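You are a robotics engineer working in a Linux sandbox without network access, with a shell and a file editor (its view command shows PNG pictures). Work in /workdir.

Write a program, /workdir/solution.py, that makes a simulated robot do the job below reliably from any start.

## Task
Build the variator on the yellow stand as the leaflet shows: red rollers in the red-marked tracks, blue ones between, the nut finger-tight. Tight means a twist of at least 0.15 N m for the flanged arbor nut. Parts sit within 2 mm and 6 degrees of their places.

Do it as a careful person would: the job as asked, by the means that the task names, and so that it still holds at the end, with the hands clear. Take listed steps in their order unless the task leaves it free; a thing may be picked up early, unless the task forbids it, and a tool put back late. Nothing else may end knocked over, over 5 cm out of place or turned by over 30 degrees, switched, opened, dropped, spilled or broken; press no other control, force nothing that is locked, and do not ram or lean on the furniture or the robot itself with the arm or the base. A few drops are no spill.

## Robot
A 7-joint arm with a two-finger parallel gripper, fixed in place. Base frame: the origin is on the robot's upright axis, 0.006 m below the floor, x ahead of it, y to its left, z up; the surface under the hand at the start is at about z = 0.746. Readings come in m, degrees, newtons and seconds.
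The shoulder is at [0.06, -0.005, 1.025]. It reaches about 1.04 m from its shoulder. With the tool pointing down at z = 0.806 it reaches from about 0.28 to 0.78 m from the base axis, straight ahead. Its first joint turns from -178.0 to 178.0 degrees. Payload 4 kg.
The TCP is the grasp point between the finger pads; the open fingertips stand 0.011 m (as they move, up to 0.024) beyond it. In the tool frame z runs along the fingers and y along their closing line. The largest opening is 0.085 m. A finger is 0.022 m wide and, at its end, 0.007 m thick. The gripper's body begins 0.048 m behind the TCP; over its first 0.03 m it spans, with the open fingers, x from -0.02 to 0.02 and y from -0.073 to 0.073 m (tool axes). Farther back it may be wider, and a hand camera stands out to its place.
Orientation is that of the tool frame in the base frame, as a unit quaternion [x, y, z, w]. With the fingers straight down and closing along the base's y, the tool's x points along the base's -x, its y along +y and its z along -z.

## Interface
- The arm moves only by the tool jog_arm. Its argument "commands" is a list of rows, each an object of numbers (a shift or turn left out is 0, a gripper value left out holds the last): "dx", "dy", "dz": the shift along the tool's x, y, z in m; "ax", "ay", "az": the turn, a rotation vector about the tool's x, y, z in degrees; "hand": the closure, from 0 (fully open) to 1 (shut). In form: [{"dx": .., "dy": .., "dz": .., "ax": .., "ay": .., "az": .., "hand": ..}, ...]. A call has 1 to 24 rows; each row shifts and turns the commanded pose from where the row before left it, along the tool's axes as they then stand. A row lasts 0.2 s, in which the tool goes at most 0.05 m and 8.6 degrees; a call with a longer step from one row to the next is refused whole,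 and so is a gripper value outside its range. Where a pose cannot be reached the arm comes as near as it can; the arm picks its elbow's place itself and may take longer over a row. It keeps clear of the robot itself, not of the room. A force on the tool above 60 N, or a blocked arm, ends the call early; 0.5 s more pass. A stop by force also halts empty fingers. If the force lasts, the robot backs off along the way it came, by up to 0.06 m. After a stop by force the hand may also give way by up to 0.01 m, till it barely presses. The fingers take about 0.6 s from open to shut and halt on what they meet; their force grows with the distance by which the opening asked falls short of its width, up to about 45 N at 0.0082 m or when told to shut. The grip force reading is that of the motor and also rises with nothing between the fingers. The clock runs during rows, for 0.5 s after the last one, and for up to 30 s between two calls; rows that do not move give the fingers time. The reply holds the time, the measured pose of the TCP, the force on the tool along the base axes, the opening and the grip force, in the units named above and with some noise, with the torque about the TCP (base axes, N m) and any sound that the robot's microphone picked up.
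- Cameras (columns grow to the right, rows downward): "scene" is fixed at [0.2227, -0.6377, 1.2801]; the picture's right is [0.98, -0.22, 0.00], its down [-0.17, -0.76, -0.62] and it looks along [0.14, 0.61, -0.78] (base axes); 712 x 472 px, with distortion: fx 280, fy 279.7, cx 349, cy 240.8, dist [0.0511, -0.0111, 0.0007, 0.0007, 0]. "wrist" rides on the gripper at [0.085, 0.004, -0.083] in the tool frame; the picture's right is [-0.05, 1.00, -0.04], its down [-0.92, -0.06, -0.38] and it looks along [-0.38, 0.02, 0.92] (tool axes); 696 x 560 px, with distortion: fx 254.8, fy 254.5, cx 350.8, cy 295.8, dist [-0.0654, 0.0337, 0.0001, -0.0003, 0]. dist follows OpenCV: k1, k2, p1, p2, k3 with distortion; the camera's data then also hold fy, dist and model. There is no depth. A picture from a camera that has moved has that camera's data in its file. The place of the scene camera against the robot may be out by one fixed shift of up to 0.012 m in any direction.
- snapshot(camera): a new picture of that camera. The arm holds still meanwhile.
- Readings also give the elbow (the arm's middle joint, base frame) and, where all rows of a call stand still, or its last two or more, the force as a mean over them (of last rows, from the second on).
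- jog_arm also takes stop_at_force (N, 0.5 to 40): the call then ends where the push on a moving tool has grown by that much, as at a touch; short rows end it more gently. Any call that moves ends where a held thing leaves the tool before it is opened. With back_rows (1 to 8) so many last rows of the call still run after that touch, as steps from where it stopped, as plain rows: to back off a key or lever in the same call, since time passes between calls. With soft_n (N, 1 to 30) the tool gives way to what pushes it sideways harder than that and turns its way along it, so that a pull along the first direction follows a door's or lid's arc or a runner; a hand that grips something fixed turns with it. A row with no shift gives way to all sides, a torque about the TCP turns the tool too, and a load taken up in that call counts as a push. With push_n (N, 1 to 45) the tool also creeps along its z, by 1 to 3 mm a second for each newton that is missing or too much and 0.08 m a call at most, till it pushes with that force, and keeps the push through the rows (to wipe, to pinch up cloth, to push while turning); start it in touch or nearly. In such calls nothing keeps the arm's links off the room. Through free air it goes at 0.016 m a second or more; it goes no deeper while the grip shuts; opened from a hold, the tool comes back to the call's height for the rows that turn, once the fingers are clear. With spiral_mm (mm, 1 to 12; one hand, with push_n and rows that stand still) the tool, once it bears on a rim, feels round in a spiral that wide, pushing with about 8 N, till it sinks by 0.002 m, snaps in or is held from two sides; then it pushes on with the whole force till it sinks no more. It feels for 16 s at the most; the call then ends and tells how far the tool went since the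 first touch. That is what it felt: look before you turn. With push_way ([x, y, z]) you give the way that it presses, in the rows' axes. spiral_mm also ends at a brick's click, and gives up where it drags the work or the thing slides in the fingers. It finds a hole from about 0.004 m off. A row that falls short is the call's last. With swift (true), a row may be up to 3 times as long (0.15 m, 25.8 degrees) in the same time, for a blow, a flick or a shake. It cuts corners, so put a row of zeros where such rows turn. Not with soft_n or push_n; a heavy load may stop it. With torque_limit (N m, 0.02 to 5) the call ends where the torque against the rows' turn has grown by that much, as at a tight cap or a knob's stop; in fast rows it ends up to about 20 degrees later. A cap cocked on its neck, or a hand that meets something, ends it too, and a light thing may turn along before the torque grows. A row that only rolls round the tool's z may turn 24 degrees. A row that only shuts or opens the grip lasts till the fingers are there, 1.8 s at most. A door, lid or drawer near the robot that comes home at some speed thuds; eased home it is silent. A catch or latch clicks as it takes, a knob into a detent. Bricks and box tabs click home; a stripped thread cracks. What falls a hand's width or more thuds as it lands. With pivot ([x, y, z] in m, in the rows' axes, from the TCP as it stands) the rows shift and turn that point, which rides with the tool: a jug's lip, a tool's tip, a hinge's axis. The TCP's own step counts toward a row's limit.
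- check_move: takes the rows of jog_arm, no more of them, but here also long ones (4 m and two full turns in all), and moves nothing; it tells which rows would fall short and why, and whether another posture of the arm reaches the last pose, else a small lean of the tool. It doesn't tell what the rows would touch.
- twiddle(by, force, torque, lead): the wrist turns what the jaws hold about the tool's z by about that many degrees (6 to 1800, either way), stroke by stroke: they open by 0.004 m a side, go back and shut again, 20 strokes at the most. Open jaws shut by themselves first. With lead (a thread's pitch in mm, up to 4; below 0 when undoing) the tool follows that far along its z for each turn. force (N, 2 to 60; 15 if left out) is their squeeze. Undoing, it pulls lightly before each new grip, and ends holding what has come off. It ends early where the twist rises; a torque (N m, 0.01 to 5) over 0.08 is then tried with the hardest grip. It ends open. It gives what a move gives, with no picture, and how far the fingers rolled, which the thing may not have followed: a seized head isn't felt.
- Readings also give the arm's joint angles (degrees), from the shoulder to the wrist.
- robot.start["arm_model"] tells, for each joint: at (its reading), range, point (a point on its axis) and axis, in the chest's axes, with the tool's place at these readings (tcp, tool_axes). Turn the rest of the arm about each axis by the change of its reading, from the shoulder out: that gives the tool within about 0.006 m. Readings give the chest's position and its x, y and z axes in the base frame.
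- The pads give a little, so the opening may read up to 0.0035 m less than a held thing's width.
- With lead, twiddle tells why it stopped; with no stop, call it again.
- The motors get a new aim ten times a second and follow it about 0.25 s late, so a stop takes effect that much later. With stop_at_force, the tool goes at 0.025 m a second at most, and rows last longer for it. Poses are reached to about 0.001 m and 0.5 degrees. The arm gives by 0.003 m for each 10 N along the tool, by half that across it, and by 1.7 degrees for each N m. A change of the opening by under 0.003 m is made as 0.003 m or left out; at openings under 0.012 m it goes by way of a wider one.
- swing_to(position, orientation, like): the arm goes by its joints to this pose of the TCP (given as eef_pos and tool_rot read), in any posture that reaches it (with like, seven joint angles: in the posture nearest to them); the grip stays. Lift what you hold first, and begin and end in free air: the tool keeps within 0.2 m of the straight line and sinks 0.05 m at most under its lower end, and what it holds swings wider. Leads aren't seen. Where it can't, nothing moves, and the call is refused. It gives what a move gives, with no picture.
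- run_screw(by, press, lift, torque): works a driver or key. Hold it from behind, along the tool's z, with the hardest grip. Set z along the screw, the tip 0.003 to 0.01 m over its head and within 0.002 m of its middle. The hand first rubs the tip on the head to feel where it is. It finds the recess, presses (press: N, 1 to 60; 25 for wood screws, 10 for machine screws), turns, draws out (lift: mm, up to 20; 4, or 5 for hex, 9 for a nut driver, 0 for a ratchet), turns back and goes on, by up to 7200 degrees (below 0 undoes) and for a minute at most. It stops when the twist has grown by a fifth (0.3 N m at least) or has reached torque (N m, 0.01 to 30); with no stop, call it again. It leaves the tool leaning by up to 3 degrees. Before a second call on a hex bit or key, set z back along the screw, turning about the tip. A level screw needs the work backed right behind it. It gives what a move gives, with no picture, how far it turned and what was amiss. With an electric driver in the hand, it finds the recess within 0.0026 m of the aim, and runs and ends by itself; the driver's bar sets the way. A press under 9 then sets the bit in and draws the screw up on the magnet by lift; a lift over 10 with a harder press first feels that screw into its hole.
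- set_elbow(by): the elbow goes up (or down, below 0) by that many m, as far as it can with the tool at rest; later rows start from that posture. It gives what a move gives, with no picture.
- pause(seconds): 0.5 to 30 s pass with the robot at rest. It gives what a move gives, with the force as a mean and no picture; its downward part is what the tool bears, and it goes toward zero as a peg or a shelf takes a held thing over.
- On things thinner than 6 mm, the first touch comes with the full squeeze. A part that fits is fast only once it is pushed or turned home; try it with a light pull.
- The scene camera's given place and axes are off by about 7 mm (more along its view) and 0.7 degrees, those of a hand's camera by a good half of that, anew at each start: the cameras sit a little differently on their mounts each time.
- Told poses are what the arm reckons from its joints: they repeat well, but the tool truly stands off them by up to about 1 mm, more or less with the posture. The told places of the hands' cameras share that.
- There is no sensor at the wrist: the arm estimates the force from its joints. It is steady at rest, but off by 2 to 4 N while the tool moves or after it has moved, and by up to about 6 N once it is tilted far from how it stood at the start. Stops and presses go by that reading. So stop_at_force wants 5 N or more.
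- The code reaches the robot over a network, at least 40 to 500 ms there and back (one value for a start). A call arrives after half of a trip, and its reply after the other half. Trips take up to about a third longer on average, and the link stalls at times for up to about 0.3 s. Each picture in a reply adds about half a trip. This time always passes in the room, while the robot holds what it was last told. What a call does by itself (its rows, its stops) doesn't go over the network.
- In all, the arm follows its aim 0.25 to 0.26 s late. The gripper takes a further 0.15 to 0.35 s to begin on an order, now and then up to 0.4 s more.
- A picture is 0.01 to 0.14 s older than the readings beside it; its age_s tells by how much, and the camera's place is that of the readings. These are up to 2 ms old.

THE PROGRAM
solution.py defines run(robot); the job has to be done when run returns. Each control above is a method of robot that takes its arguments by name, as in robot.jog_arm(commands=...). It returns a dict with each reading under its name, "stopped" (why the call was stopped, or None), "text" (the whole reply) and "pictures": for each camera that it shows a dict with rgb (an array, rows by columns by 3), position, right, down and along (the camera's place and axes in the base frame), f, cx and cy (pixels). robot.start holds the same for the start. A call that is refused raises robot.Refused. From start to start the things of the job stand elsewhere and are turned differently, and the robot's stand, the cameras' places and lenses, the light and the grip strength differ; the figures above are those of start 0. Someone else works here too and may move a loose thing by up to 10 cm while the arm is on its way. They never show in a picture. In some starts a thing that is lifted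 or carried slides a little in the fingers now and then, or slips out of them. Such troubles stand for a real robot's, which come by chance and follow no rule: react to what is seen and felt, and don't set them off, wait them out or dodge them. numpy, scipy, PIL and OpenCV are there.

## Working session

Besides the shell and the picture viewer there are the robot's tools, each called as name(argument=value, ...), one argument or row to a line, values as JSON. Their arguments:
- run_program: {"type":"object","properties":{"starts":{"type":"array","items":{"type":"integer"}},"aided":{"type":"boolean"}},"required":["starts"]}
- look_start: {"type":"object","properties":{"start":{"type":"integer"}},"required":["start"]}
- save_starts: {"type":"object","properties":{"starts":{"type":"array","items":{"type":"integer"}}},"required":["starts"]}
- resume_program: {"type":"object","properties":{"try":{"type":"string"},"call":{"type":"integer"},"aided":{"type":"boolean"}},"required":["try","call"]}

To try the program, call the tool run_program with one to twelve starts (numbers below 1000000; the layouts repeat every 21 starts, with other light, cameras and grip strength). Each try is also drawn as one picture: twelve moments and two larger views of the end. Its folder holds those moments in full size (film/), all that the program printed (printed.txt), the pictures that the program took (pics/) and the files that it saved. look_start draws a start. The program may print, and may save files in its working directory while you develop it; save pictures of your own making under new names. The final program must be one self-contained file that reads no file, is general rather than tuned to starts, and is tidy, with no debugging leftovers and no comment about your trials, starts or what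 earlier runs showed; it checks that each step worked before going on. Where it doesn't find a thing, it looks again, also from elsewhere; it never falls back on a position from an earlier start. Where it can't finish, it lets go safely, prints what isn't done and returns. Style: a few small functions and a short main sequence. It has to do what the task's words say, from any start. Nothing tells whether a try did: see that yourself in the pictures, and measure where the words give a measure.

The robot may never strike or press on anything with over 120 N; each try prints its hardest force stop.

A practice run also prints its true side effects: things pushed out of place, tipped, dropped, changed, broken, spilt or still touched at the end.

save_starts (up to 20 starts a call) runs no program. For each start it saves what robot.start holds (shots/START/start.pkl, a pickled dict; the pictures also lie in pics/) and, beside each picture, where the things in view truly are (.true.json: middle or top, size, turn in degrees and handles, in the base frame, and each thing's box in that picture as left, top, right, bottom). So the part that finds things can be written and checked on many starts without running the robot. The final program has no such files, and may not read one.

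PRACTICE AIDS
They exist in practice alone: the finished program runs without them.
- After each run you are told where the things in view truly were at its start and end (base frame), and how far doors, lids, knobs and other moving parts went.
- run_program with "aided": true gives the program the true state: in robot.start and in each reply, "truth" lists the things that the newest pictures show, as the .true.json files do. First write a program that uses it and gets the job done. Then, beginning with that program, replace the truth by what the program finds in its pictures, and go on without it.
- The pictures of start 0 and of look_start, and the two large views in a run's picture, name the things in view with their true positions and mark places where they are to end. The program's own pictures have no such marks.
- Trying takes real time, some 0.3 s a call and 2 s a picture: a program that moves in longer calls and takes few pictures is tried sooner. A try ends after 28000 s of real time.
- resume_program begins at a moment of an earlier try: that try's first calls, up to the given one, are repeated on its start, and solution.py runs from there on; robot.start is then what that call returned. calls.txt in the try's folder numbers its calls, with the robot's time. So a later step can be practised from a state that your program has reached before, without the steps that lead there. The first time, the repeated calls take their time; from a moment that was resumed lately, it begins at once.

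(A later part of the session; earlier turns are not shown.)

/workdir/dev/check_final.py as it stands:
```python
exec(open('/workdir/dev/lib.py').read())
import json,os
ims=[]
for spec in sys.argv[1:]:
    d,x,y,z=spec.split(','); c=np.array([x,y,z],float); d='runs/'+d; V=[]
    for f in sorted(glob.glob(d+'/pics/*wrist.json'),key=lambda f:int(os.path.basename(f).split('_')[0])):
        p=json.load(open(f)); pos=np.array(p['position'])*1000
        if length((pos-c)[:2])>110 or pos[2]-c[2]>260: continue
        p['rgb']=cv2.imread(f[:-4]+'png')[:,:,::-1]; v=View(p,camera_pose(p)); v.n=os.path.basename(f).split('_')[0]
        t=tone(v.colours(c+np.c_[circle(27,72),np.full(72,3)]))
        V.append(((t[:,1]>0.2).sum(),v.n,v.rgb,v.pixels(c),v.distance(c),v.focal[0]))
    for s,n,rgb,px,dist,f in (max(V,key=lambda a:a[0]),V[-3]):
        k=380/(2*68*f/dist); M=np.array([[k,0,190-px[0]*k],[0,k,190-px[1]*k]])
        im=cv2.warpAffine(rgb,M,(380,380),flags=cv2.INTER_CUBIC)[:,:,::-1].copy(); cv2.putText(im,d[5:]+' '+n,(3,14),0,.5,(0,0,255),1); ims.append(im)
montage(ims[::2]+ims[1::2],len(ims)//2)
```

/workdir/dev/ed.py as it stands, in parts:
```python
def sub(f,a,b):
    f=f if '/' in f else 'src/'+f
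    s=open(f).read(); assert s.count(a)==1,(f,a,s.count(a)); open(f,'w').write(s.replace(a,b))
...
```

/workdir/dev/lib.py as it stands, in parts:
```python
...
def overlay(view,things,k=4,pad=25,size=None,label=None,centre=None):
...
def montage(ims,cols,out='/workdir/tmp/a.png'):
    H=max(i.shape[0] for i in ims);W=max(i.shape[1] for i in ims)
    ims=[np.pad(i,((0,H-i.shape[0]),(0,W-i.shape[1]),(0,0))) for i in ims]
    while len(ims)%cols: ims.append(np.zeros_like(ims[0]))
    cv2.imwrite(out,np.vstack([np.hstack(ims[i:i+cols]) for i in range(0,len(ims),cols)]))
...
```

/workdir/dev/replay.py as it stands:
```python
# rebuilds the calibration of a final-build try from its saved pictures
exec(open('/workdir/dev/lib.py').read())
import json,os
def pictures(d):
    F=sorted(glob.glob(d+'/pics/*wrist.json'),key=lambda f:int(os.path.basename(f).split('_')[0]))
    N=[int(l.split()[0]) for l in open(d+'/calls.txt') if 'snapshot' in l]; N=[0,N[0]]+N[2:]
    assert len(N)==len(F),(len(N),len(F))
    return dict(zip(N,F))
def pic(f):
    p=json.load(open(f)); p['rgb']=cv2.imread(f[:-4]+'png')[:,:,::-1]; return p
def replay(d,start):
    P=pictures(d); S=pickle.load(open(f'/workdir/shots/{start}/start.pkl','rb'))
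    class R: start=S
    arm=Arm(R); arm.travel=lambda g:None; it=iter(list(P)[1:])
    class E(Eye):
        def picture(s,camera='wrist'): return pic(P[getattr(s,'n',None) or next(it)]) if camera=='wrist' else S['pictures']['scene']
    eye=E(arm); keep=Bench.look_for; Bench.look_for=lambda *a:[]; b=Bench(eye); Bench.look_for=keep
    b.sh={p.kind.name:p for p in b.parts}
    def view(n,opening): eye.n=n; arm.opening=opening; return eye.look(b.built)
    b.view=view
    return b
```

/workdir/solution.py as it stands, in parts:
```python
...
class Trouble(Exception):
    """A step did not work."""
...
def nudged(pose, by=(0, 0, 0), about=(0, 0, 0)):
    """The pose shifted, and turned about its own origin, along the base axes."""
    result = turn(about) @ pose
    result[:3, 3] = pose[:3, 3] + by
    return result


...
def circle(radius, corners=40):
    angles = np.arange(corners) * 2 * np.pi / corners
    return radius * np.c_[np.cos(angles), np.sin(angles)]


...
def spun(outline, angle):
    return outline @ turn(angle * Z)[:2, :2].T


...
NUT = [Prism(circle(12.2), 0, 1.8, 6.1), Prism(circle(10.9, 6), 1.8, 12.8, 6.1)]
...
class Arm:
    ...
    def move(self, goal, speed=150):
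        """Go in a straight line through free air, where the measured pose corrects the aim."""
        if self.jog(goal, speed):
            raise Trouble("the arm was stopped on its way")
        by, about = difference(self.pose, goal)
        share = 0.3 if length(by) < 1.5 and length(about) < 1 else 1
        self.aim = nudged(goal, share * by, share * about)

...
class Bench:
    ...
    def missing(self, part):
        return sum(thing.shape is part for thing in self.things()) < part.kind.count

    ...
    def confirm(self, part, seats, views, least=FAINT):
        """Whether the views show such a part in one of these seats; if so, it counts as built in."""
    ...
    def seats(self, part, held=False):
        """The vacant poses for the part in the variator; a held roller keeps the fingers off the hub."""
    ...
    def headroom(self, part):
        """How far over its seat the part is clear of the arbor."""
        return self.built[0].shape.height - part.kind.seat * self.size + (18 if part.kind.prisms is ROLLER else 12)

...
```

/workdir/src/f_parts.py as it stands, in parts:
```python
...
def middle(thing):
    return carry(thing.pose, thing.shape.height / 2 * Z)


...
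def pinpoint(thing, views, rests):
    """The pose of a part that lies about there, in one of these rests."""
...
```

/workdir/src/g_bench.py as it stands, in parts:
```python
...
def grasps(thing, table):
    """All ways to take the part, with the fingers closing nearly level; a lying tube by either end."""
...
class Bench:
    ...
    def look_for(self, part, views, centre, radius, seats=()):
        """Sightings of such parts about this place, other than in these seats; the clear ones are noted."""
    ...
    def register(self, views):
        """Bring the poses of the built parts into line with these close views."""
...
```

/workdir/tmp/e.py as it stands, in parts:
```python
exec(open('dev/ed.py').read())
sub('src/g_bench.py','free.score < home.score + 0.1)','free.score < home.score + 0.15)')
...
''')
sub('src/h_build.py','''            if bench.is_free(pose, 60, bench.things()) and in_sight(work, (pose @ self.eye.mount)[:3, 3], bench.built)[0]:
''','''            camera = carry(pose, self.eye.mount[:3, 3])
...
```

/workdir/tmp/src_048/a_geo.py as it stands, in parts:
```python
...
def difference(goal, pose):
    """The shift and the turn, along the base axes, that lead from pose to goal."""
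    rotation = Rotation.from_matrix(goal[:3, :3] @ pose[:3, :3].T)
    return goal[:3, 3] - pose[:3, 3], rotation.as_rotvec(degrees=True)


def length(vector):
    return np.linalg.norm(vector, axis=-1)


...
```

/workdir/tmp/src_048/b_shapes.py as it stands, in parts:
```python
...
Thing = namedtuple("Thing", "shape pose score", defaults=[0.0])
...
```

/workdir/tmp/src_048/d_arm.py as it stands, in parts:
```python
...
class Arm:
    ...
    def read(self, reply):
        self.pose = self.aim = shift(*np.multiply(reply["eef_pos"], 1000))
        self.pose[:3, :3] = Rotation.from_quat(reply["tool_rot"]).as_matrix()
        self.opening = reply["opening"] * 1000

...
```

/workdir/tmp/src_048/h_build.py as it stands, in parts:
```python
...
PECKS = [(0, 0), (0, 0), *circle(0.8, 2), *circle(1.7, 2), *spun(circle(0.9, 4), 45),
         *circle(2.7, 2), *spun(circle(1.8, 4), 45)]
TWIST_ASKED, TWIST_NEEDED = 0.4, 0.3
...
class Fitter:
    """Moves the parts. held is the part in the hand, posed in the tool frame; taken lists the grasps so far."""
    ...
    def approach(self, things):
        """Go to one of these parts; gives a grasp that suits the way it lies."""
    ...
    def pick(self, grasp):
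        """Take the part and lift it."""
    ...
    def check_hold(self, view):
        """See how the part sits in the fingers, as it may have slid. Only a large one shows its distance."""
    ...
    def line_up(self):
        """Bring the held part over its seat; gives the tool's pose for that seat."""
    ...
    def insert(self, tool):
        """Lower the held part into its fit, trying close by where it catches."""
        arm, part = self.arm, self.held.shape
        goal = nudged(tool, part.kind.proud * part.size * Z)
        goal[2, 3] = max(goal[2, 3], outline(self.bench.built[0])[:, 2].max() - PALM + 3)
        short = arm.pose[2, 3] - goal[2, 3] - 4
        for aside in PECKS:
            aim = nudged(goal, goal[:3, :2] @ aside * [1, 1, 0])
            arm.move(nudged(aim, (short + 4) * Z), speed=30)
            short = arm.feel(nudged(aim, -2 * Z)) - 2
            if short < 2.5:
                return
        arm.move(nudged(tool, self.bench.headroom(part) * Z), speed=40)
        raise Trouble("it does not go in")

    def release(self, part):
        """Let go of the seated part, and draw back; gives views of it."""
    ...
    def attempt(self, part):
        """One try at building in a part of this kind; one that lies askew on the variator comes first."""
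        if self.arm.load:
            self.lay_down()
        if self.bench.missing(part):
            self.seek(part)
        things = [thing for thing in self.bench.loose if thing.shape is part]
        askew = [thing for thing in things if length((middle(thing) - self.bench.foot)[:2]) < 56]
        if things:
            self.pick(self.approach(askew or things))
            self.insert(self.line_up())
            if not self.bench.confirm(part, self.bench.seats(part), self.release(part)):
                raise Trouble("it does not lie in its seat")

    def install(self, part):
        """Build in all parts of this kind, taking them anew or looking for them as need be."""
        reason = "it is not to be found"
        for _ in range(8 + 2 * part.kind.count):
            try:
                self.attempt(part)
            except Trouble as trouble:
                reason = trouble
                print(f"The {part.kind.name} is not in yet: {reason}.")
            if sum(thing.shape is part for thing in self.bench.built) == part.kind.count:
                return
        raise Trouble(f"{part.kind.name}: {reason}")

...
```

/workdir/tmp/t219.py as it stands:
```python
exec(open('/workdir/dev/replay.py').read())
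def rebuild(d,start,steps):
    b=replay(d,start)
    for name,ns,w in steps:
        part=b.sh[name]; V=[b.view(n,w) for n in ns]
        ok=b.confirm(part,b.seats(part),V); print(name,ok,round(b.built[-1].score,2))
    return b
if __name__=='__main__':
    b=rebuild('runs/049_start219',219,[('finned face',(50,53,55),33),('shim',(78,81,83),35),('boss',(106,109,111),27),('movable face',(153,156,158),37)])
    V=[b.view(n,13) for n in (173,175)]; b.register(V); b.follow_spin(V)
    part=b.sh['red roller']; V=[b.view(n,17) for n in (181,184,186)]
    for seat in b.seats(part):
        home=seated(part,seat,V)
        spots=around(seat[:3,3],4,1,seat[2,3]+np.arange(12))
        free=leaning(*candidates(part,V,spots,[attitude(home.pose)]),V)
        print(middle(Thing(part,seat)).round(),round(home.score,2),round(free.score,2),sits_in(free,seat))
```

View /workdir/tmp/a.png

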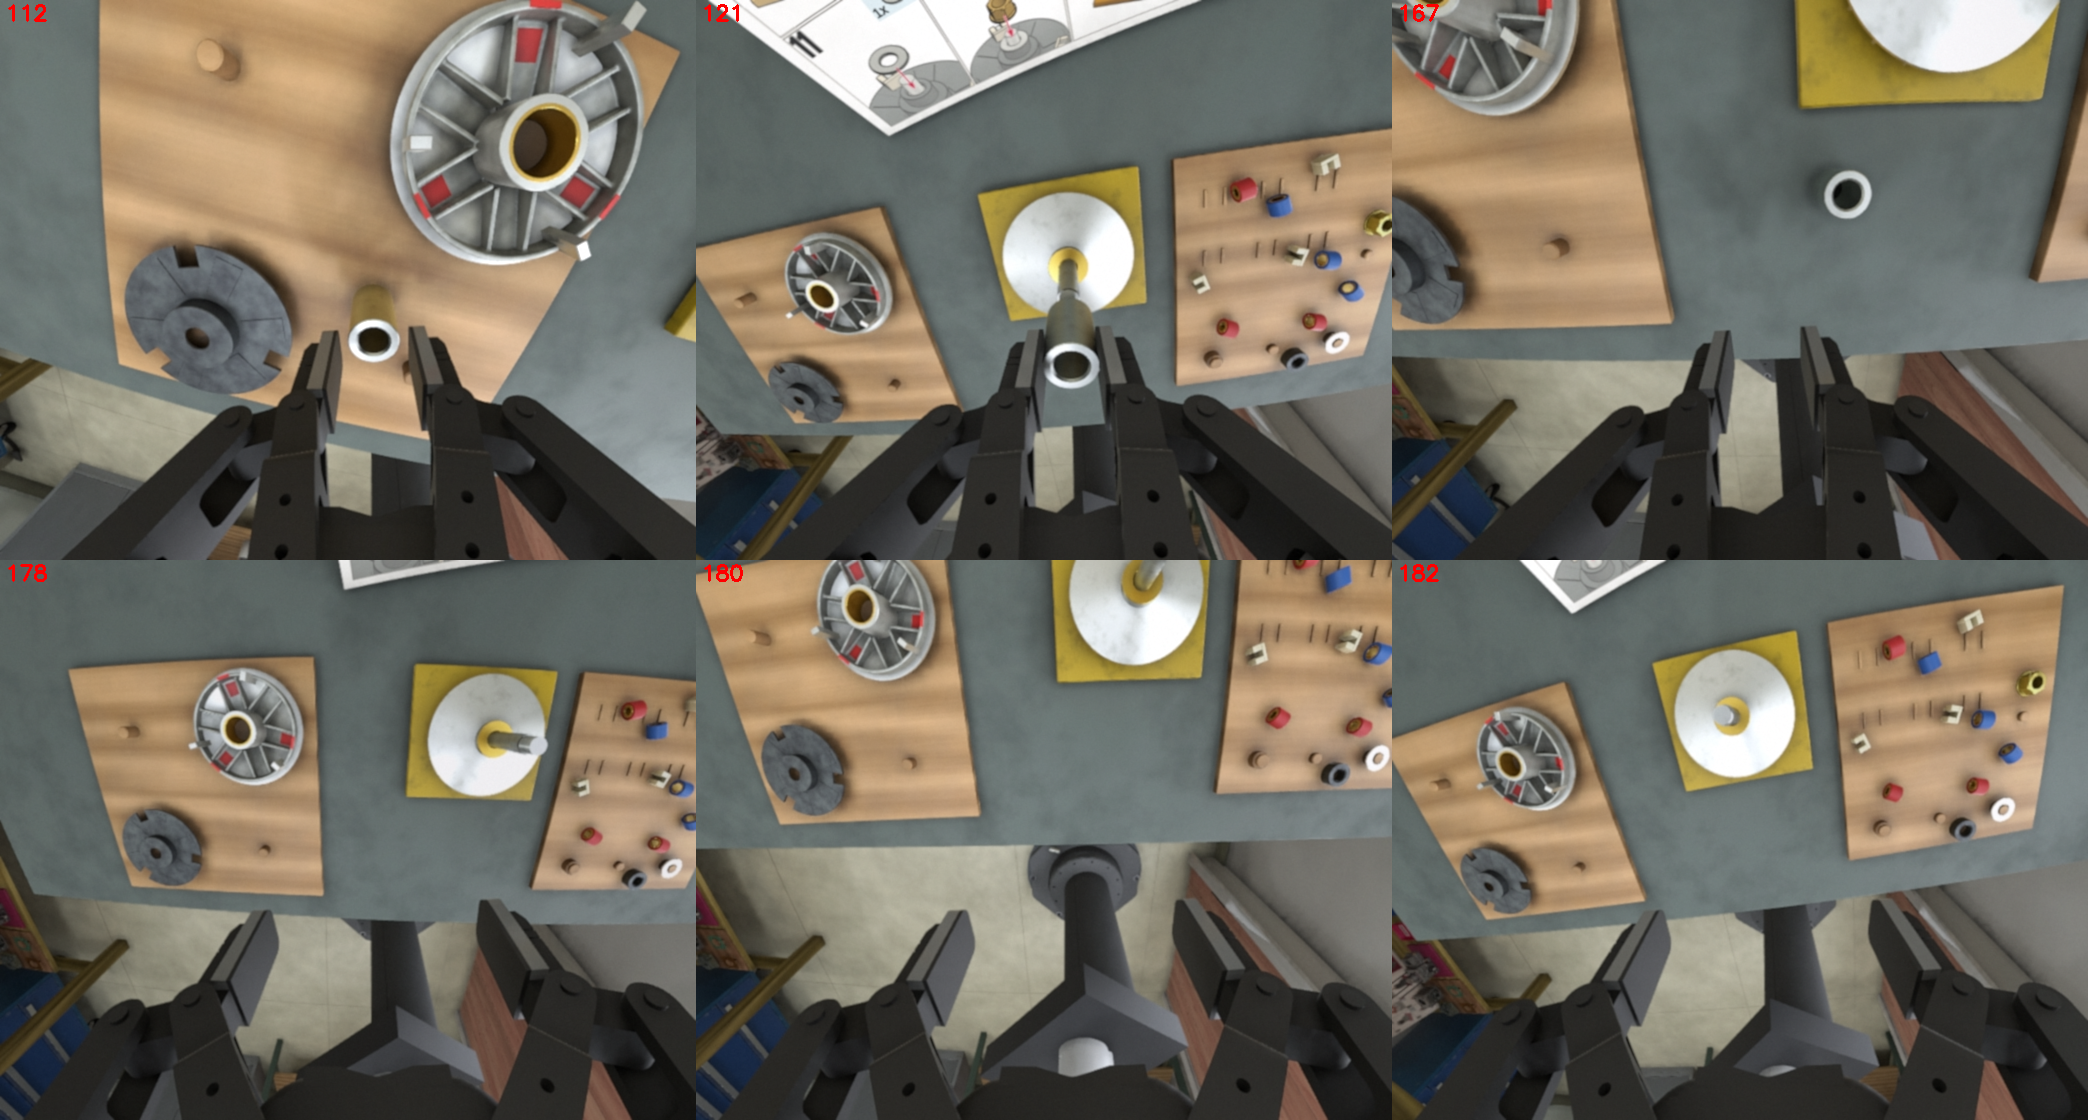

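```bash
cd /workdir; cat > tmp/t222b.py <<'EOF'
__name__='x'
exec(open('/workdir/tmp/t219.py').read())
b=rebuild('runs/051_start222',222,[('finned face',(50,53,55),33),('shim',(84,87,89),35)])
part=b.sh['boss']; print('size',b.size,'foot',b.foot)
V=[b.view(n,85) for n in (101,103,105)]
S=b.look_for(part,V,np.r_[554,-347,b.foot[2]],180); print([(middle(t).round(1),round(t.score,2)) for t in b.loose])
V=[b.view(n,30) for n in (109,112)]
t=pinpoint(b.loose[0],V,part.kind.rests); print('seen',fmt(t.pose),t.score, 'tool',fmt(V[1].tool))
G=min(grasps(t,b.foot[2]),key=lambda g:length(difference(g.tool,V[1].tool)[1])); print('held',fmt(G.held.pose))
f=Fitter.__new__(Fitter); f.held=G.held
W=[]
for n in (119,121):
    v=b.view(n,22); v.blockers.append(Thing(part,v.tool@G.held.pose)); W.append(v)
b0=b.built[0].pose; b.register(W); print('reg',difference(b.built[0].pose,b0)[0])
old_refined=refined
def refined(*a):
    r=old_refined(*a); print('  ',round(r.score,2),(inv(W[1].tool)@r.pose)[:3,3],difference(inv(W[1].tool)@r.pose,G.held.pose)[1]); L.append(r); return r
L=[]
f.check_hold(W[1]); print('hold',f.held.pose[:3,3],difference(f.held.pose,G.held.pose))
montage([overlay(V[0],t,size=500),overlay(V[1],t,size=500),overlay(W[0],Thing(part,W[0].tool@G.held.pose),size=500),overlay(W[1],Thing(part,W[1].tool@G.held.pose),size=500)]+[overlay(W[1],r,size=500) for r in L],3)
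EOF
python3 tmp/t222b.py; sed -n 119,157p runs/051_start222/calls.txt | awk '{printf "%s ", $2}'
```

```text
finned face True 0.91
shim True 0.94
size 0.9954491666183639 foot [ 451.77 -548.62  739.72]
[(array([ 599.1, -302.4,  767.5]), np.float64(1.31))]
seen [ 599.4 -302.3  749.4] lean[ 0. -0.] yaw0.1 1.116458792157402 tool [ 599.2 -302.6  813.8] lean[-0.2  0.1] yaw-30.5
held [-0.   0.  44.2] lean[0. 0.] yaw-30.0
reg [-0.  -0.1  0.3]
   1.34 [ 0.94  0.04 44.33] [ 0.47 -1.39  0.01]
   1.35 [ 0.58 -0.07 45.58] [ 0.61 -0.75  1.97]
hold [ 0.94  0.04 44.33] (array([0.94, 0.04, 0.11]), array([ 0.47, -1.39,  0.01]))
218.6 220.4 220.6 221.8 227.3 231.2 232.1 234.0 234.9 236.8 237.7 239.6 240.5 242.4 243.3 244.9 246.0 247.7 248.5 250.3 251.2 253.1 254.0 255.9 256.7 258.4 259.4 261.3 262.2 263.9 264.8 266.5 267.5 269.2 270.3 272.0 274.7 275.9 278.4 
```

View /workdir/tmp/a.png

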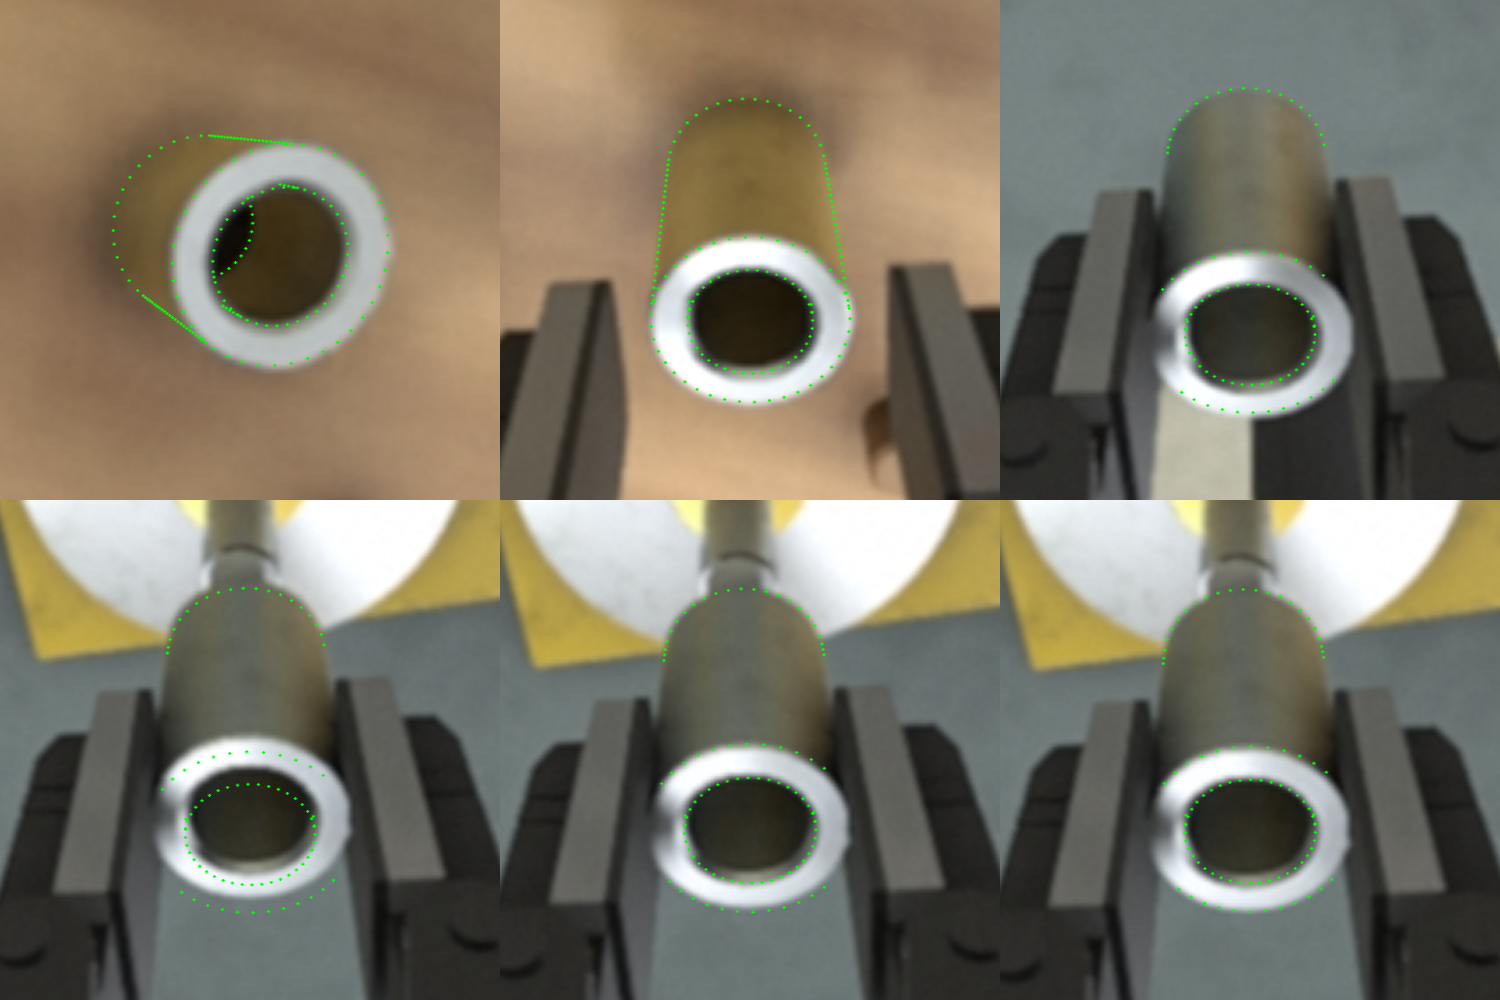

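```bash
cd /workdir; python3 - <<'EOF'
import glob,re,collections,numpy as np,ast
P=collections.defaultdict(list)
for f in sorted(glob.glob('runs/02[6-9]*/log.txt')+glob.glob('runs/03*/log.txt')+glob.glob('runs/04[0-3]*/log.txt')):
    k=None
    for l in open(f):
        if 'ATTEMPT' in l: k=' '.join(l.split()[2:])
        if '  insert [' in l:
            L=ast.literal_eval(l[l.index('insert')+7:]); P[k]+=[round(x) for x in L if x>=2.5]
            if len(L)>7 or (any(2.5<=x<8 for x in L) and k not in('nut','slide guide') and 'roller' not in k): print(f[5:-8],k,L)
for k in P: print(k,sorted(collections.Counter(P[k]).items()))
EOF
for r in 048_start217 051_start212; do awk '{printf "%s", substr($4,1,2)=="sn"?"P":substr($4,1,1)}' runs/$r/calls.txt | grep -obE "Pj{30,}" | cut -d: -f1 | while read n; do echo $r $n; sed -n "$((n+1)),$((n+36))p" runs/$r/calls.txt | awk '{if(p)printf "%.1f ", $2-p; p=$2}'; echo; done; done
```

```text
027_start69 slide guide [10.0, 10.4, 10.5, 10.0, 10.1, 10.3, 10.3, 10.2, -1.2]
027_start69 slide guide [11.8, 11.5, 11.6, 11.4, 11.1, 11.2, 11.5, 11.1, 11.3, 11.3, 11.4, 11.1, 11.6, -0.9]
027_start70 slide guide [9.2, 8.5, 6.5, 8.4, 5.8, 4.8, 5.5, 5.1, 3.6, 3.1, 3.2, 3.2, 3.8, 3.4, 3.9, 3.8]
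027_start70 slide guide [8.4, 8.5, 9.0, 8.6, 9.0, 8.6, 8.8, 8.5, 8.7, 8.7, 9.3, 8.7, 9.0, 9.1, 4.9, 4.8]
033_start100 shim [3.8, 3.7, 3.6, 3.5, 3.8, 3.6, 3.5, 3.5, 3.9, 3.6, 3.6, 4.1, 3.7, 3.5, 3.5, 3.4]
033_start96 shim [5.3, -0.7]
033_start97 boss [3.2, 3.1, 3.3, 3.2, 3.0, 4.3, 3.3, 3.1, 3.2, 3.1, 3.1, 3.3, 2.9, 4.1, 3.5, 3.3]
033_start98 finned face [5.0, 4.0, -0.5]
033_start99 ramp plate [5.1, -1.0]
035_start102 movable face [35.5, 3.0, -0.2]
036_start113 collar [11.1, 11.4, 2.5]
037_start112 red roller [13.0, 13.0, 13.0, 13.0, 13.0, 11.4, 12.8, 12.9, 12.8, 13.0, 13.2, -2.1]
038_start118 finned face [5.8, -1.3]
038_start130 ramp plate [6.8, -0.6]
038_start130 collar [16.3, 15.3, 15.2, 15.3, 15.4, 15.0, 15.1, 15.0, 14.8, 15.0, 15.6, 15.2, 14.8, 14.5, 14.5, 14.8]
039_start120 shim [21.3, 13.4, 12.7, 6.9, 8.9, -2.9]
039_start122 boss [49.9, 51.3, 40.2, 34.7, 36.3, 33.7, 33.6, 34.5, 31.9, 28.7, 29.0, -0.8]
039_start151 collar [6.8, 7.2, 6.3, 6.4, 6.4, 6.5, 6.4, 6.3, 6.7, 6.2, 6.5, 6.1, 6.4, 7.3, 6.8, 7.0]
039_start151 collar [20.6, 22.2, 22.5, 7.1, 7.3, -2.2]
040_start132 ramp plate [33.3, 33.5, 33.4, 33.1, 33.1, 33.3, 33.3, 33.4, 33.4, 33.3, 18.8, 21.2, 14.4, 16.0, 21.0, 19.2]
040_start132 slide guide [13.6, 13.6, 14.1, 13.8, 14.0, 13.5, 13.8, 13.5, 13.7, 13.4, 13.5, 13.4, 12.2, 11.4, 10.2, 10.3]
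040_start132 slide guide [11.3, 11.4, 11.4, 11.2, 11.3, 11.3, 11.2, 11.3, 11.5, 11.3, 11.5, 11.5, 11.5, 11.1, 11.4, 11.4]
040_start132 slide guide [11.2, 11.1, 11.3, 11.3, 11.4, 10.6, 10.3, 10.1, 10.2, 10.1, 10.1, 10.1, 10.2, 10.2, 10.4, 10.2]
040_start132 slide guide [12.1, 12.4, 12.1, 12.2, 12.3, 11.3, 11.2, 11.1, 11.1, 11.0, 11.0, 11.0, 11.3, 11.1, 11.0, 11.2]
040_start132 slide guide [12.7, 13.1, 13.0, 13.2, 12.7, 12.8, 12.8, 12.8, 12.9, 12.9, 12.0, 11.9, 11.8, 11.9, 12.1, 11.9]
040_start132 slide guide [12.8, 13.3, 12.9, 13.1, 13.1, 12.9, 13.1, 12.9, 13.0, 12.7, 12.0, 12.0, 11.7, 11.9, 12.0, 11.9]
040_start132 slide guide [13.2, 13.0, 13.1, 13.3, 13.3, 13.3, 13.1, 13.1, 12.9, 13.0, 13.1, 13.1, 12.3, 11.8, 12.7, 12.9]
040_start132 slide guide [12.8, 12.9, 12.6, 12.5, 12.5, 8.9, 8.7, 8.8, 6.5, 6.7, 6.1, 6.3, 6.1, 6.1, 6.4, 5.9]
042_start132 slide guide [14.8, 14.7, 14.8, 10.6, 10.7, 5.8, 5.7, 6.0, 5.9, 5.9, 5.9, 5.9, 5.8, 6.1, 5.8, 6.0]
042_start132 slide guide [11.8, 11.6, 11.4, 11.6, 11.5, 11.6, 11.3, 11.5, 11.6, 11.4, 11.5, 12.5, 11.5, 11.4, 11.6, 11.7]
043_start134 collar [28.6, 23.7, 20.5, 19.9, 21.4, 11.8, 13.9, 16.6, 18.4, 21.3, 20.4, 12.8, 15.4, 13.4, 16.9, 21.0]
finned face [(4, 1), (5, 1), (6, 1), (8, 1), (9, 1), (15, 1), (16, 1), (17, 2), (18, 1), (19, 2), (20, 1), (23, 2), (25, 1), (26, 1), (30, 1), (33, 1), (36, 1), (38, 1), (39, 1), (42, 1), (51, 1), (54, 1), (56, 1)]
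shim [(3, 1), (4, 15), (5, 1), (7, 1), (9, 1), (13, 2), (15, 1), (21, 1), (25, 2), (33, 1), (50, 1), (77, 1)]
boss [(3, 13), (4, 3), (9, 1), (12, 1), (13, 2), (14, 1), (15, 1), (17, 2), (22, 1), (29, 2), (32, 1), (34, 3), (35, 1), (36, 1), (37, 2), (39, 1), (40, 1), (50, 1), (51, 1)]
movable face [(3, 1), (36, 1), (40, 2), (41, 1), (42, 1)]
red roller [(11, 1), (13, 11), (14, 1)]
blue roller [(11, 1), (13, 1), (14, 4)]
ramp plate [(5, 1), (7, 1), (8, 2), (13, 1), (14, 3), (15, 1), (16, 1), (19, 2), (21, 2), (33, 9), (34, 1)]
slide guide [(3, 4), (4, 4), (5, 4), (6, 23), (7, 2), (8, 9), (9, 15), (10, 20), (11, 44), (12, 43), (13, 39), (14, 10), (15, 3)]
collar [(2, 1), (6, 10), (7, 8), (9, 3), (10, 3), (11, 2), (12, 1), (13, 2), (14, 3), (15, 13), (16, 2), (17, 2), (18, 1), (20, 3), (21, 5), (22, 2), (24, 1), (29, 1)]
washer [(11, 1), (12, 3)]
nut [(2, 2), (3, 13), (4, 1), (5, 6)]
048_start217 454
5.1 2.3 0.9 2.3 0.9 2.0 0.9 1.8 0.9 2.0 0.9 2.1 0.9 1.7 0.9 1.5 0.9 1.8 0.9 1.8 0.9 1.9 1.1 2.0 0.9 1.8 0.9 2.0 0.9 1.9 0.9 1.8 1.1 1.5 2.9 
051_start212 489
4.6 2.4 0.9 1.8 1.7 1.8 0.9 1.8 0.9 1.6 0.9 2.2 0.9 1.4 0.8 2.1 0.9 1.5 0.9 1.4 0.9 2.0 1.1 2.3 0.9 1.5 0.9 2.1 1.6 2.0 1.6 2.0 1.8 1.3 4.4 
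```

```bash
cd /workdir; python3 dev/check_final.py 051_start219,565,-385,811 051_start212,407,-471,813 051_start214,361,-453,805 051_start221,544,-388,807 051_start223,455,-493,808; python3 - <<'EOF'
exec(open('dev/ed.py').read())
sub('h_build.py','''*spun(circle(1.8, 4), 45)]''','''*spun(circle(1.8, 4), 45), (0, 0)]''')
sub('h_build.py','''        """Lower the held part into its fit, trying close by where it catches."""
''','''        """Lower the held part into its fit, trying close by where it catches.

        One that has slid down in the fingers is home a little early. The nut is not let go on that chance.
        """
''')
sub('h_build.py','''        arm.move(nudged(tool, self.bench.headroom(part) * Z), speed=40)
        raise Trouble("it does not go in")
''','''        if short > 7 or part.kind.prisms is NUT:
            arm.move(nudged(tool, self.bench.headroom(part) * Z), speed=40)
            raise Trouble("it does not go in")
''')
sub('h_build.py','''        if things:
            self.pick(self.approach(askew or things))
            self.insert(self.line_up())
            if not self.bench.confirm(part, self.bench.seats(part), self.release(part)):
                raise Trouble("it does not lie in its seat")
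''','''        if things:
            self.pick(self.approach(askew or things))
            self.insert(self.line_up())
            if not self.bench.confirm(part, self.bench.seats(part), self.release(part)):
                raise Trouble("it does not lie in its seat")
        elif self.bench.missing(part):
            raise Trouble("it is not to be found")
''')
sub('h_build.py','''        reason = "it is not to be found"
''','')
sub('h_build.py','''                reason = trouble
                print(f"The {part.kind.name} is not in yet: {reason}.")
''','''                print(f"The {part.kind.name} is not in yet: {trouble}.")
''')
sub('h_build.py','''raise Trouble(f"{part.kind.name}: {reason}")''','''raise Trouble(f"the {part.kind.name} could not be built in")''')
EOF
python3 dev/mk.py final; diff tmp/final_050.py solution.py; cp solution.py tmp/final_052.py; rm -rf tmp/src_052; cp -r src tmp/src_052
```

```text
1143c1143
<          *circle(2.7, 2), *spun(circle(1.8, 4), 45)]
---
>          *circle(2.7, 2), *spun(circle(1.8, 4), 45), (0, 0)]
1305c1305,1308
<         """Lower the held part into its fit, trying close by where it catches."""
---
>         """Lower the held part into its fit, trying close by where it catches.
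> 
>         One that has slid down in the fingers is home a little early. The nut is not let go on that chance.
>         """
1316,1317c1319,1321
<         arm.move(nudged(tool, self.bench.headroom(part) * Z), speed=40)
<         raise Trouble("it does not go in")
---
>         if short > 7 or part.kind.prisms is NUT:
>             arm.move(nudged(tool, self.bench.headroom(part) * Z), speed=40)
>             raise Trouble("it does not go in")
1365a1370,1371
>         elif self.bench.missing(part):
>             raise Trouble("it is not to be found")
1369d1374
<         reason = "it is not to be found"
1374,1375c1379
<                 reason = trouble
<                 print(f"The {part.kind.name} is not in yet: {reason}.")
---
>                 print(f"The {part.kind.name} is not in yet: {trouble}.")
1378c1382
<         raise Trouble(f"{part.kind.name}: {reason}")
---
>         raise Trouble(f"the {part.kind.name} could not be built in")
```

View /workdir/tmp/a.png

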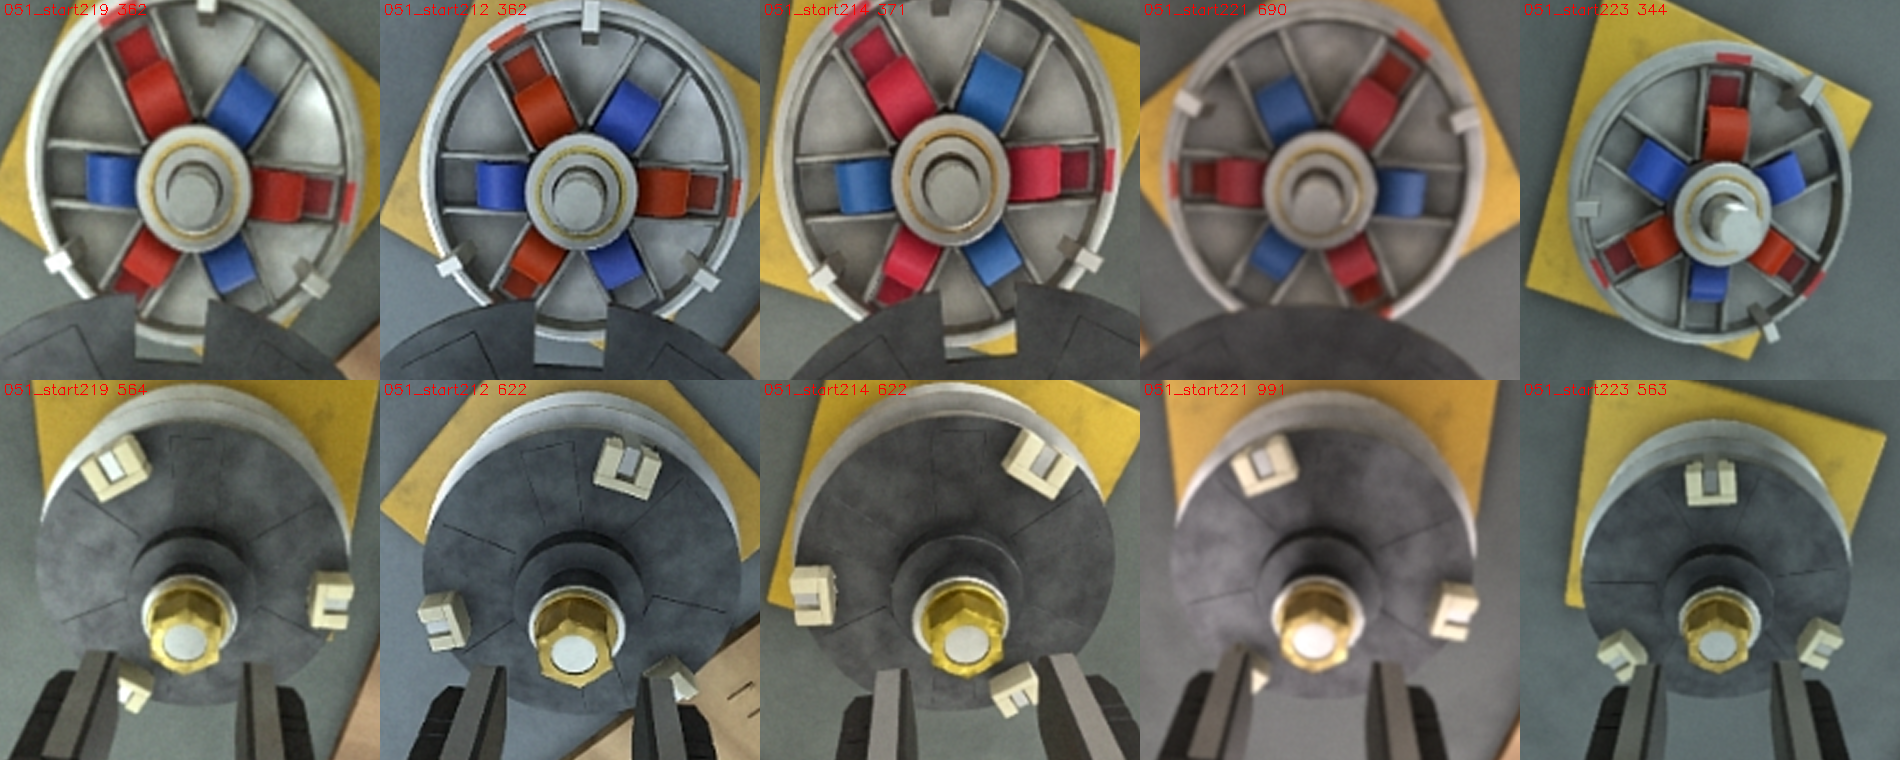

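```bash
cd /workdir; python3 - <<'EOF'
exec(open('dev/ed.py').read())
sub('h_build.py','''        One that has slid down in the fingers is home a little early. The nut is not let go on that chance.
''','''        One that has slid down in the fingers is home a little early; only a guide or the nut can catch that late.
''')
sub('h_build.py','''part.kind.prisms is NUT:
            arm.move''','''part.kind.name in ("slide guide", "nut"):
            arm.move''')
EOF
python3 dev/mk.py final; cp solution.py tmp/final_052.py; rm -rf tmp/src_052; cp -r src tmp/src_052; awk 'length>120' solution.py | wc -l; grep -n "def insert" -A20 solution.py
```

```text
0
1304:    def insert(self, tool):
1305-        """Lower the held part into its fit, trying close by where it catches.
1306-
1307-        One that has slid down in the fingers is home a little early; only a guide or the nut can catch that late.
1308-        """
1309-        arm, part = self.arm, self.held.shape
1310-        goal = nudged(tool, part.kind.proud * part.size * Z)
1311-        goal[2, 3] = max(goal[2, 3], outline(self.bench.built[0])[:, 2].max() - PALM + 3)
1312-        short = arm.pose[2, 3] - goal[2, 3] - 4
1313-        for aside in PECKS:
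1314-            aim = nudged(goal, goal[:3, :2] @ aside * [1, 1, 0])
1315-            arm.move(nudged(aim, (short + 4) * Z), speed=30)
1316-            short = arm.feel(nudged(aim, -2 * Z)) - 2
1317-            if short < 2.5:
1318-                return
1319-        if short > 7 or part.kind.name in ("slide guide", "nut"):
1320-            arm.move(nudged(tool, self.bench.headroom(part) * Z), speed=40)
1321-            raise Trouble("it does not go in")
1322-
1323-    def release(self, part):
1324-        """Let go of the seated part, and draw back; gives views of it."""
```

run_program(
  starts=[224,225,226,227,229],
)

```text
start 224: the program ran to its end; ended at 1109 s after 536 calls; force stops 0; side effects: none; picture: runs/053_start224/film.png
truly, at the start (base frame, m): finned drive face middle [0.675, -0.373, 0.752], turned 159.0 degrees; brass shim middle [0.121, -0.519, 0.75], turned 42.0 degrees; long sliding boss middle [0.463, -0.216, 0.759], turned -129.0 degrees; movable drive face middle [0.474, -0.369, 0.759], turned 82.0 degrees; red weight roller middle [0.243, -0.608, 0.749], turned 50.0 degrees; blue weight roller middle [0.154, -0.704, 0.749], turned 120.0 degrees; red weight roller middle [0.174, -0.653, 0.749], turned -70.0 degrees; blue weight roller middle [0.157, -0.587, 0.749], turned 89.0 degrees; red weight roller middle [0.194, -0.607, 0.749], turned 58.0 degrees; blue weight roller middle [0.233, -0.662, 0.749], turned -151.0 degrees; notched ramp plate middle [0.553, -0.209, 0.756], turned -120.0 degrees; slide guide middle [0.144, -0.621, 0.747], turned 178.0 degrees; slide guide middle [0.246, -0.57, 0.739], turned 0.0 degrees; slide guide middle [0.126, -0.48, 0.747], turned -28.0 degrees; short spacer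 collar middle [0.086, -0.631, 0.746], turned 152.0 degrees; arbor washer middle [0.031, -0.614, 0.75], turned -127.0 degrees
truly, at the end (base frame, m): movable drive face middle [0.373, -0.517, 0.801], turned 109.0 degrees; notched ramp plate middle [0.373, -0.517, 0.815], turned -132.0 degrees; slide guide middle [0.36, -0.476, 0.815], turned 108.0 degrees; slide guide middle [0.345, -0.548, 0.815], turned -132.0 degrees; slide guide middle [0.415, -0.525, 0.815], turned -12.0 degrees; arbor washer middle [0.373, -0.517, 0.834], turned -94.0 degrees; flanged arbor nut middle [0.373, -0.517, 0.841], turned 120.0 degrees; variator arbor middle [0.373, -0.517, 0.789], turned -129.0 degrees; pulley board middle [0.517, -0.289, 0.746], turned -163.0 degrees; variator leaflet middle [0.529, -0.674, 0.865], turned -137.0 degrees; roller board middle [0.132, -0.628, 0.742], turned -133.0 degrees
The boss is not in yet: it is not where it was seen.
The variator is built and its nut is tight.

start 225: the program ran to its end; ended at 1272 s after 553 calls; force stops 0; side effects: none; picture: runs/053_start225/film.png
truly, at the start (base frame, m): finned drive face middle [0.603, 0.252, 0.766], turned -173.0 degrees; brass shim middle [0.396, -0.287, 0.762], turned -108.0 degrees; long sliding boss middle [0.361, 0.073, 0.771], turned 122.0 degrees; movable drive face middle [0.536, 0.099, 0.771], turned -5.0 degrees; red weight roller middle [0.524, -0.297, 0.761], turned 69.0 degrees; blue weight roller middle [0.571, -0.362, 0.761], turned 146.0 degrees; red weight roller middle [0.549, -0.404, 0.761], turned 154.0 degrees; blue weight roller middle [0.514, -0.346, 0.761], turned -177.0 degrees; red weight roller middle [0.425, -0.435, 0.761], turned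 -15.0 degrees; blue weight roller middle [0.483, -0.404, 0.761], turned 67.0 degrees; notched ramp plate middle [0.416, 0.229, 0.768], turned -90.0 degrees; slide guide middle [0.563, -0.33, 0.759], turned 166.0 degrees; slide guide middle [0.58, -0.457, 0.751], turned 102.0 degrees; slide guide middle [0.439, -0.245, 0.751], turned 157.0 degrees; short spacer collar middle [0.489, -0.465, 0.758], turned -6.0 degrees; arbor washer middle [0.366, -0.412, 0.762], turned -112.0 degrees
truly, at the end (base frame, m): finned drive face middle [0.482, -0.087, 0.779], turned 152.0 degrees; movable drive face middle [0.482, -0.087, 0.812], turned -37.0 degrees; notched ramp plate middle [0.482, -0.087, 0.827], turned -158.0 degrees; slide guide middle [0.488, -0.045, 0.826], turned 82.0 degrees; slide guide middle [0.516, -0.113, 0.826], turned -38.0 degrees; slide guide middle [0.443, -0.103, 0.826], turned -157.0 degrees; short spacer collar middle [0.482, -0.087, 0.838], turned 23.0 degrees; arbor washer middle [0.482, -0.087, 0.845], turned -69.0 degrees; flanged arbor nut middle [0.482, -0.087, 0.852], turned 45.0 degrees; variator arbor middle [0.482, -0.087, 0.801], turned -152.0 degrees; variator leaflet middle [0.784, -0.166, 0.877], turned -82.0 degrees; pulley board middle [0.477, 0.167, 0.758], turned -94.0 degrees; roller board middle [0.459, -0.374, 0.754], turned -104.0 degrees
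The boss is not in yet: it is not where it was seen.
The nut is not in yet: it slipped out of the fingers.
The variator is built and its nut is tight.

start 226: the program ran to its end; ended at 1120 s after 545 calls; force stops 0; side effects: none; picture: runs/053_start226/film.png
truly, at the start (base frame, m): finned drive face middle [0.789, -0.233, 0.762], turned 62.0 degrees; brass shim middle [0.277, -0.416, 0.759], turned -120.0 degrees; long sliding boss middle [0.553, -0.105, 0.768], turned -38.0 degrees; movable drive face middle [0.609, -0.229, 0.768], turned 104.0 degrees; red weight roller middle [0.31, -0.54, 0.758], turned -113.0 degrees; blue weight roller middle [0.385, -0.584, 0.758], turned 144.0 degrees; red weight roller middle [0.269, -0.485, 0.758], turned 72.0 degrees; blue weight roller middle [0.302, -0.503, 0.758], turned -98.0 degrees; red weight roller middle [0.335, -0.578, 0.758], turned 42.0 degrees; blue weight roller middle [0.206, -0.45, 0.758], turned 169.0 degrees; notched ramp plate middle [0.688, -0.069, 0.765], turned 54.0 degrees; slide guide middle [0.325, -0.392, 0.748], turned 31.0 degrees; slide guide middle [0.403, -0.501, 0.757], turned 133.0 degrees; slide guide middle [0.379, -0.462, 0.757], turned -31.0 degrees; short spacer collar middle [0.237, -0.466, 0.756], turned 7.0 degrees; arbor washer middle [0.197, -0.518, 0.759], turned -145.0 degrees
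truly, at the end (base frame, m): finned drive face middle [0.535, -0.405, 0.777], turned 53.0 degrees; movable drive face middle [0.534, -0.405, 0.81], turned 108.0 degrees; notched ramp plate middle [0.534, -0.405, 0.825], turned -13.0 degrees; slide guide middle [0.505, -0.436, 0.824], turned -132.0 degrees; slide guide middle [0.521, -0.364, 0.824], turned 107.0 degrees; slide guide middle [0.576, -0.414, 0.824], turned -13.0 degrees; short spacer collar middle [0.534, -0.405, 0.837], turned 32.0 degrees; arbor washer middle [0.534, -0.405, 0.843], turned -115.0 degrees; flanged arbor nut middle [0.535, -0.405, 0.85], turned 131.0 degrees; variator leaflet middle [0.672, -0.536, 0.874], turned -136.0 degrees; variator arbor middle [0.535, -0.405, 0.799], turned -132.0 degrees; pulley board middle [0.651, -0.149, 0.755], turned -163.0 degrees; roller board middle [0.298, -0.523, 0.752], turned -128.0 degrees
The variator is built and its nut is tight.

start 227: the program ran to its end; ended at 1088 s after 539 calls; force stops 0; side effects: none; picture: runs/053_start227/film.png
truly, at the start (base frame, m): finned drive face middle [0.691, -0.147, 0.765], turned 36.0 degrees; brass shim middle [0.219, -0.469, 0.762], turned 55.0 degrees; long sliding boss middle [0.423, -0.218, 0.771], turned 31.0 degrees; movable drive face middle [0.54, -0.274, 0.771], turned 116.0 degrees; red weight roller middle [0.341, -0.621, 0.761], turned 162.0 degrees; blue weight roller middle [0.286, -0.503, 0.761], turned 158.0 degrees; red weight roller middle [0.3, -0.63, 0.761], turned -138.0 degrees; blue weight roller middle [0.249, -0.62, 0.761], turned -123.0 degrees; red weight roller middle [0.26, -0.686, 0.761], turned -127.0 degrees; blue weight roller middle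 [0.295, -0.572, 0.761], turned 57.0 degrees; notched ramp plate middle [0.503, -0.09, 0.768], turned -72.0 degrees; slide guide middle [0.148, -0.594, 0.759], turned -100.0 degrees; slide guide middle [0.331, -0.546, 0.759], turned 148.0 degrees; slide guide middle [0.205, -0.617, 0.759], turned -141.0 degrees; short spacer collar middle [0.155, -0.666, 0.758], turned 20.0 degrees; arbor washer middle [0.117, -0.56, 0.762], turned -127.0 degrees
truly, at the end (base frame, m): finned drive face middle [0.381, -0.394, 0.78], turned -27.0 degrees; movable drive face middle [0.381, -0.394, 0.815], turned 23.0 degrees; notched ramp plate middle [0.382, -0.394, 0.831], turned -97.0 degrees; slide guide middle [0.376, -0.438, 0.83], turned -97.0 degrees; slide guide middle [0.346, -0.367, 0.83], turned 142.0 degrees; slide guide middle [0.423, -0.377, 0.83], turned 22.0 degrees; arbor washer middle [0.381, -0.394, 0.85], turned -93.0 degrees; flanged arbor nut middle [0.381, -0.394, 0.857], turned 163.0 degrees; variator arbor middle [0.381, -0.394, 0.803], turned -96.0 degrees; pulley board middle [0.524, -0.181, 0.758], turned -125.0 degrees; variator leaflet middle [0.604, -0.54, 0.876], turned -130.0 degrees; roller board middle [0.222, -0.584, 0.754], turned -138.0 degrees
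The slide guide is not in yet: it slipped out of the fingers.
The variator is built and its nut is tight.

start 229: the program ran to its end; ended at 1071 s after 583 calls; force stops 0; side effects: none; picture: runs/053_start229/film.png
truly, at the start (base frame, m): finned drive face middle [0.704, -0.12, 0.767], turned 75.0 degrees; brass shim middle [0.211, -0.411, 0.763], turned 43.0 degrees; long sliding boss middle [0.413, -0.126, 0.772], turned -21.0 degrees; movable drive face middle [0.533, -0.212, 0.772], turned 12.0 degrees; red weight roller middle [0.348, -0.509, 0.762], turned 113.0 degrees; blue weight roller middle [0.294, -0.512, 0.762], turned -13.0 degrees; red weight roller middle [0.226, -0.567, 0.762], turned -124.0 degrees; blue weight roller middle [0.241, -0.517, 0.762], turned 127.0 degrees; red weight roller middle [0.285, -0.599, 0.762], turned -72.0 degrees; blue weight roller middle [0.29, -0.557, 0.762], turned 61.0 degrees; notched ramp plate middle [0.55, -0.024, 0.769], turned 145.0 degrees; slide guide middle [0.259, -0.469, 0.76], turned 70.0 degrees; slide guide middle [0.258, -0.703, 0.751], turned 44.0 degrees; slide guide middle [0.321, -0.47, 0.76], turned 122.0 degrees; short spacer collar middle [0.136, -0.427, 0.756], turned -162.0 degrees; arbor washer middle [0.114, -0.509, 0.763], turned -124.0 degrees
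truly, at the end (base frame, m): movable drive face middle [0.408, -0.394, 0.817], turned -25.0 degrees; notched ramp plate middle [0.408, -0.394, 0.832], turned 95.0 degrees; slide guide middle [0.404, -0.349, 0.831], turned 94.0 degrees; slide guide middle [0.371, -0.42, 0.831], turned -145.0 degrees; slide guide middle [0.449, -0.413, 0.831], turned -25.0 degrees; short spacer collar middle [0.408, -0.394, 0.845], turned 144.0 degrees; arbor washer middle [0.408, -0.394, 0.852], turned -86.0 degrees; flanged arbor nut middle [0.408, -0.394, 0.859], turned 165.0 degrees; variator arbor middle [0.408, -0.394, 0.804], turned -138.0 degrees; pulley board middle [0.544, -0.117, 0.758], turned -142.0 degrees; variator leaflet middle [0.592, -0.531, 0.876], turned -125.0 degrees; roller board middle [0.22, -0.527, 0.755], turned -135.0 degrees
The collar is not in yet: it does not go in.
The variator is built and its nut is tight.
```

```bash
cd /workdir; cmp solution.py tmp/final_052.py && echo same; ls runs | tail -8; python3 dev/check_final.py 053_start224,373,-517,801 053_start225,482,-87,812 053_start226,534,-405,810 053_start227,381,-394,815 053_start229,408,-394,817
```

```text
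same
051_start221
051_start222
051_start223
053_start224
053_start225
053_start226
053_start227
053_start229
```

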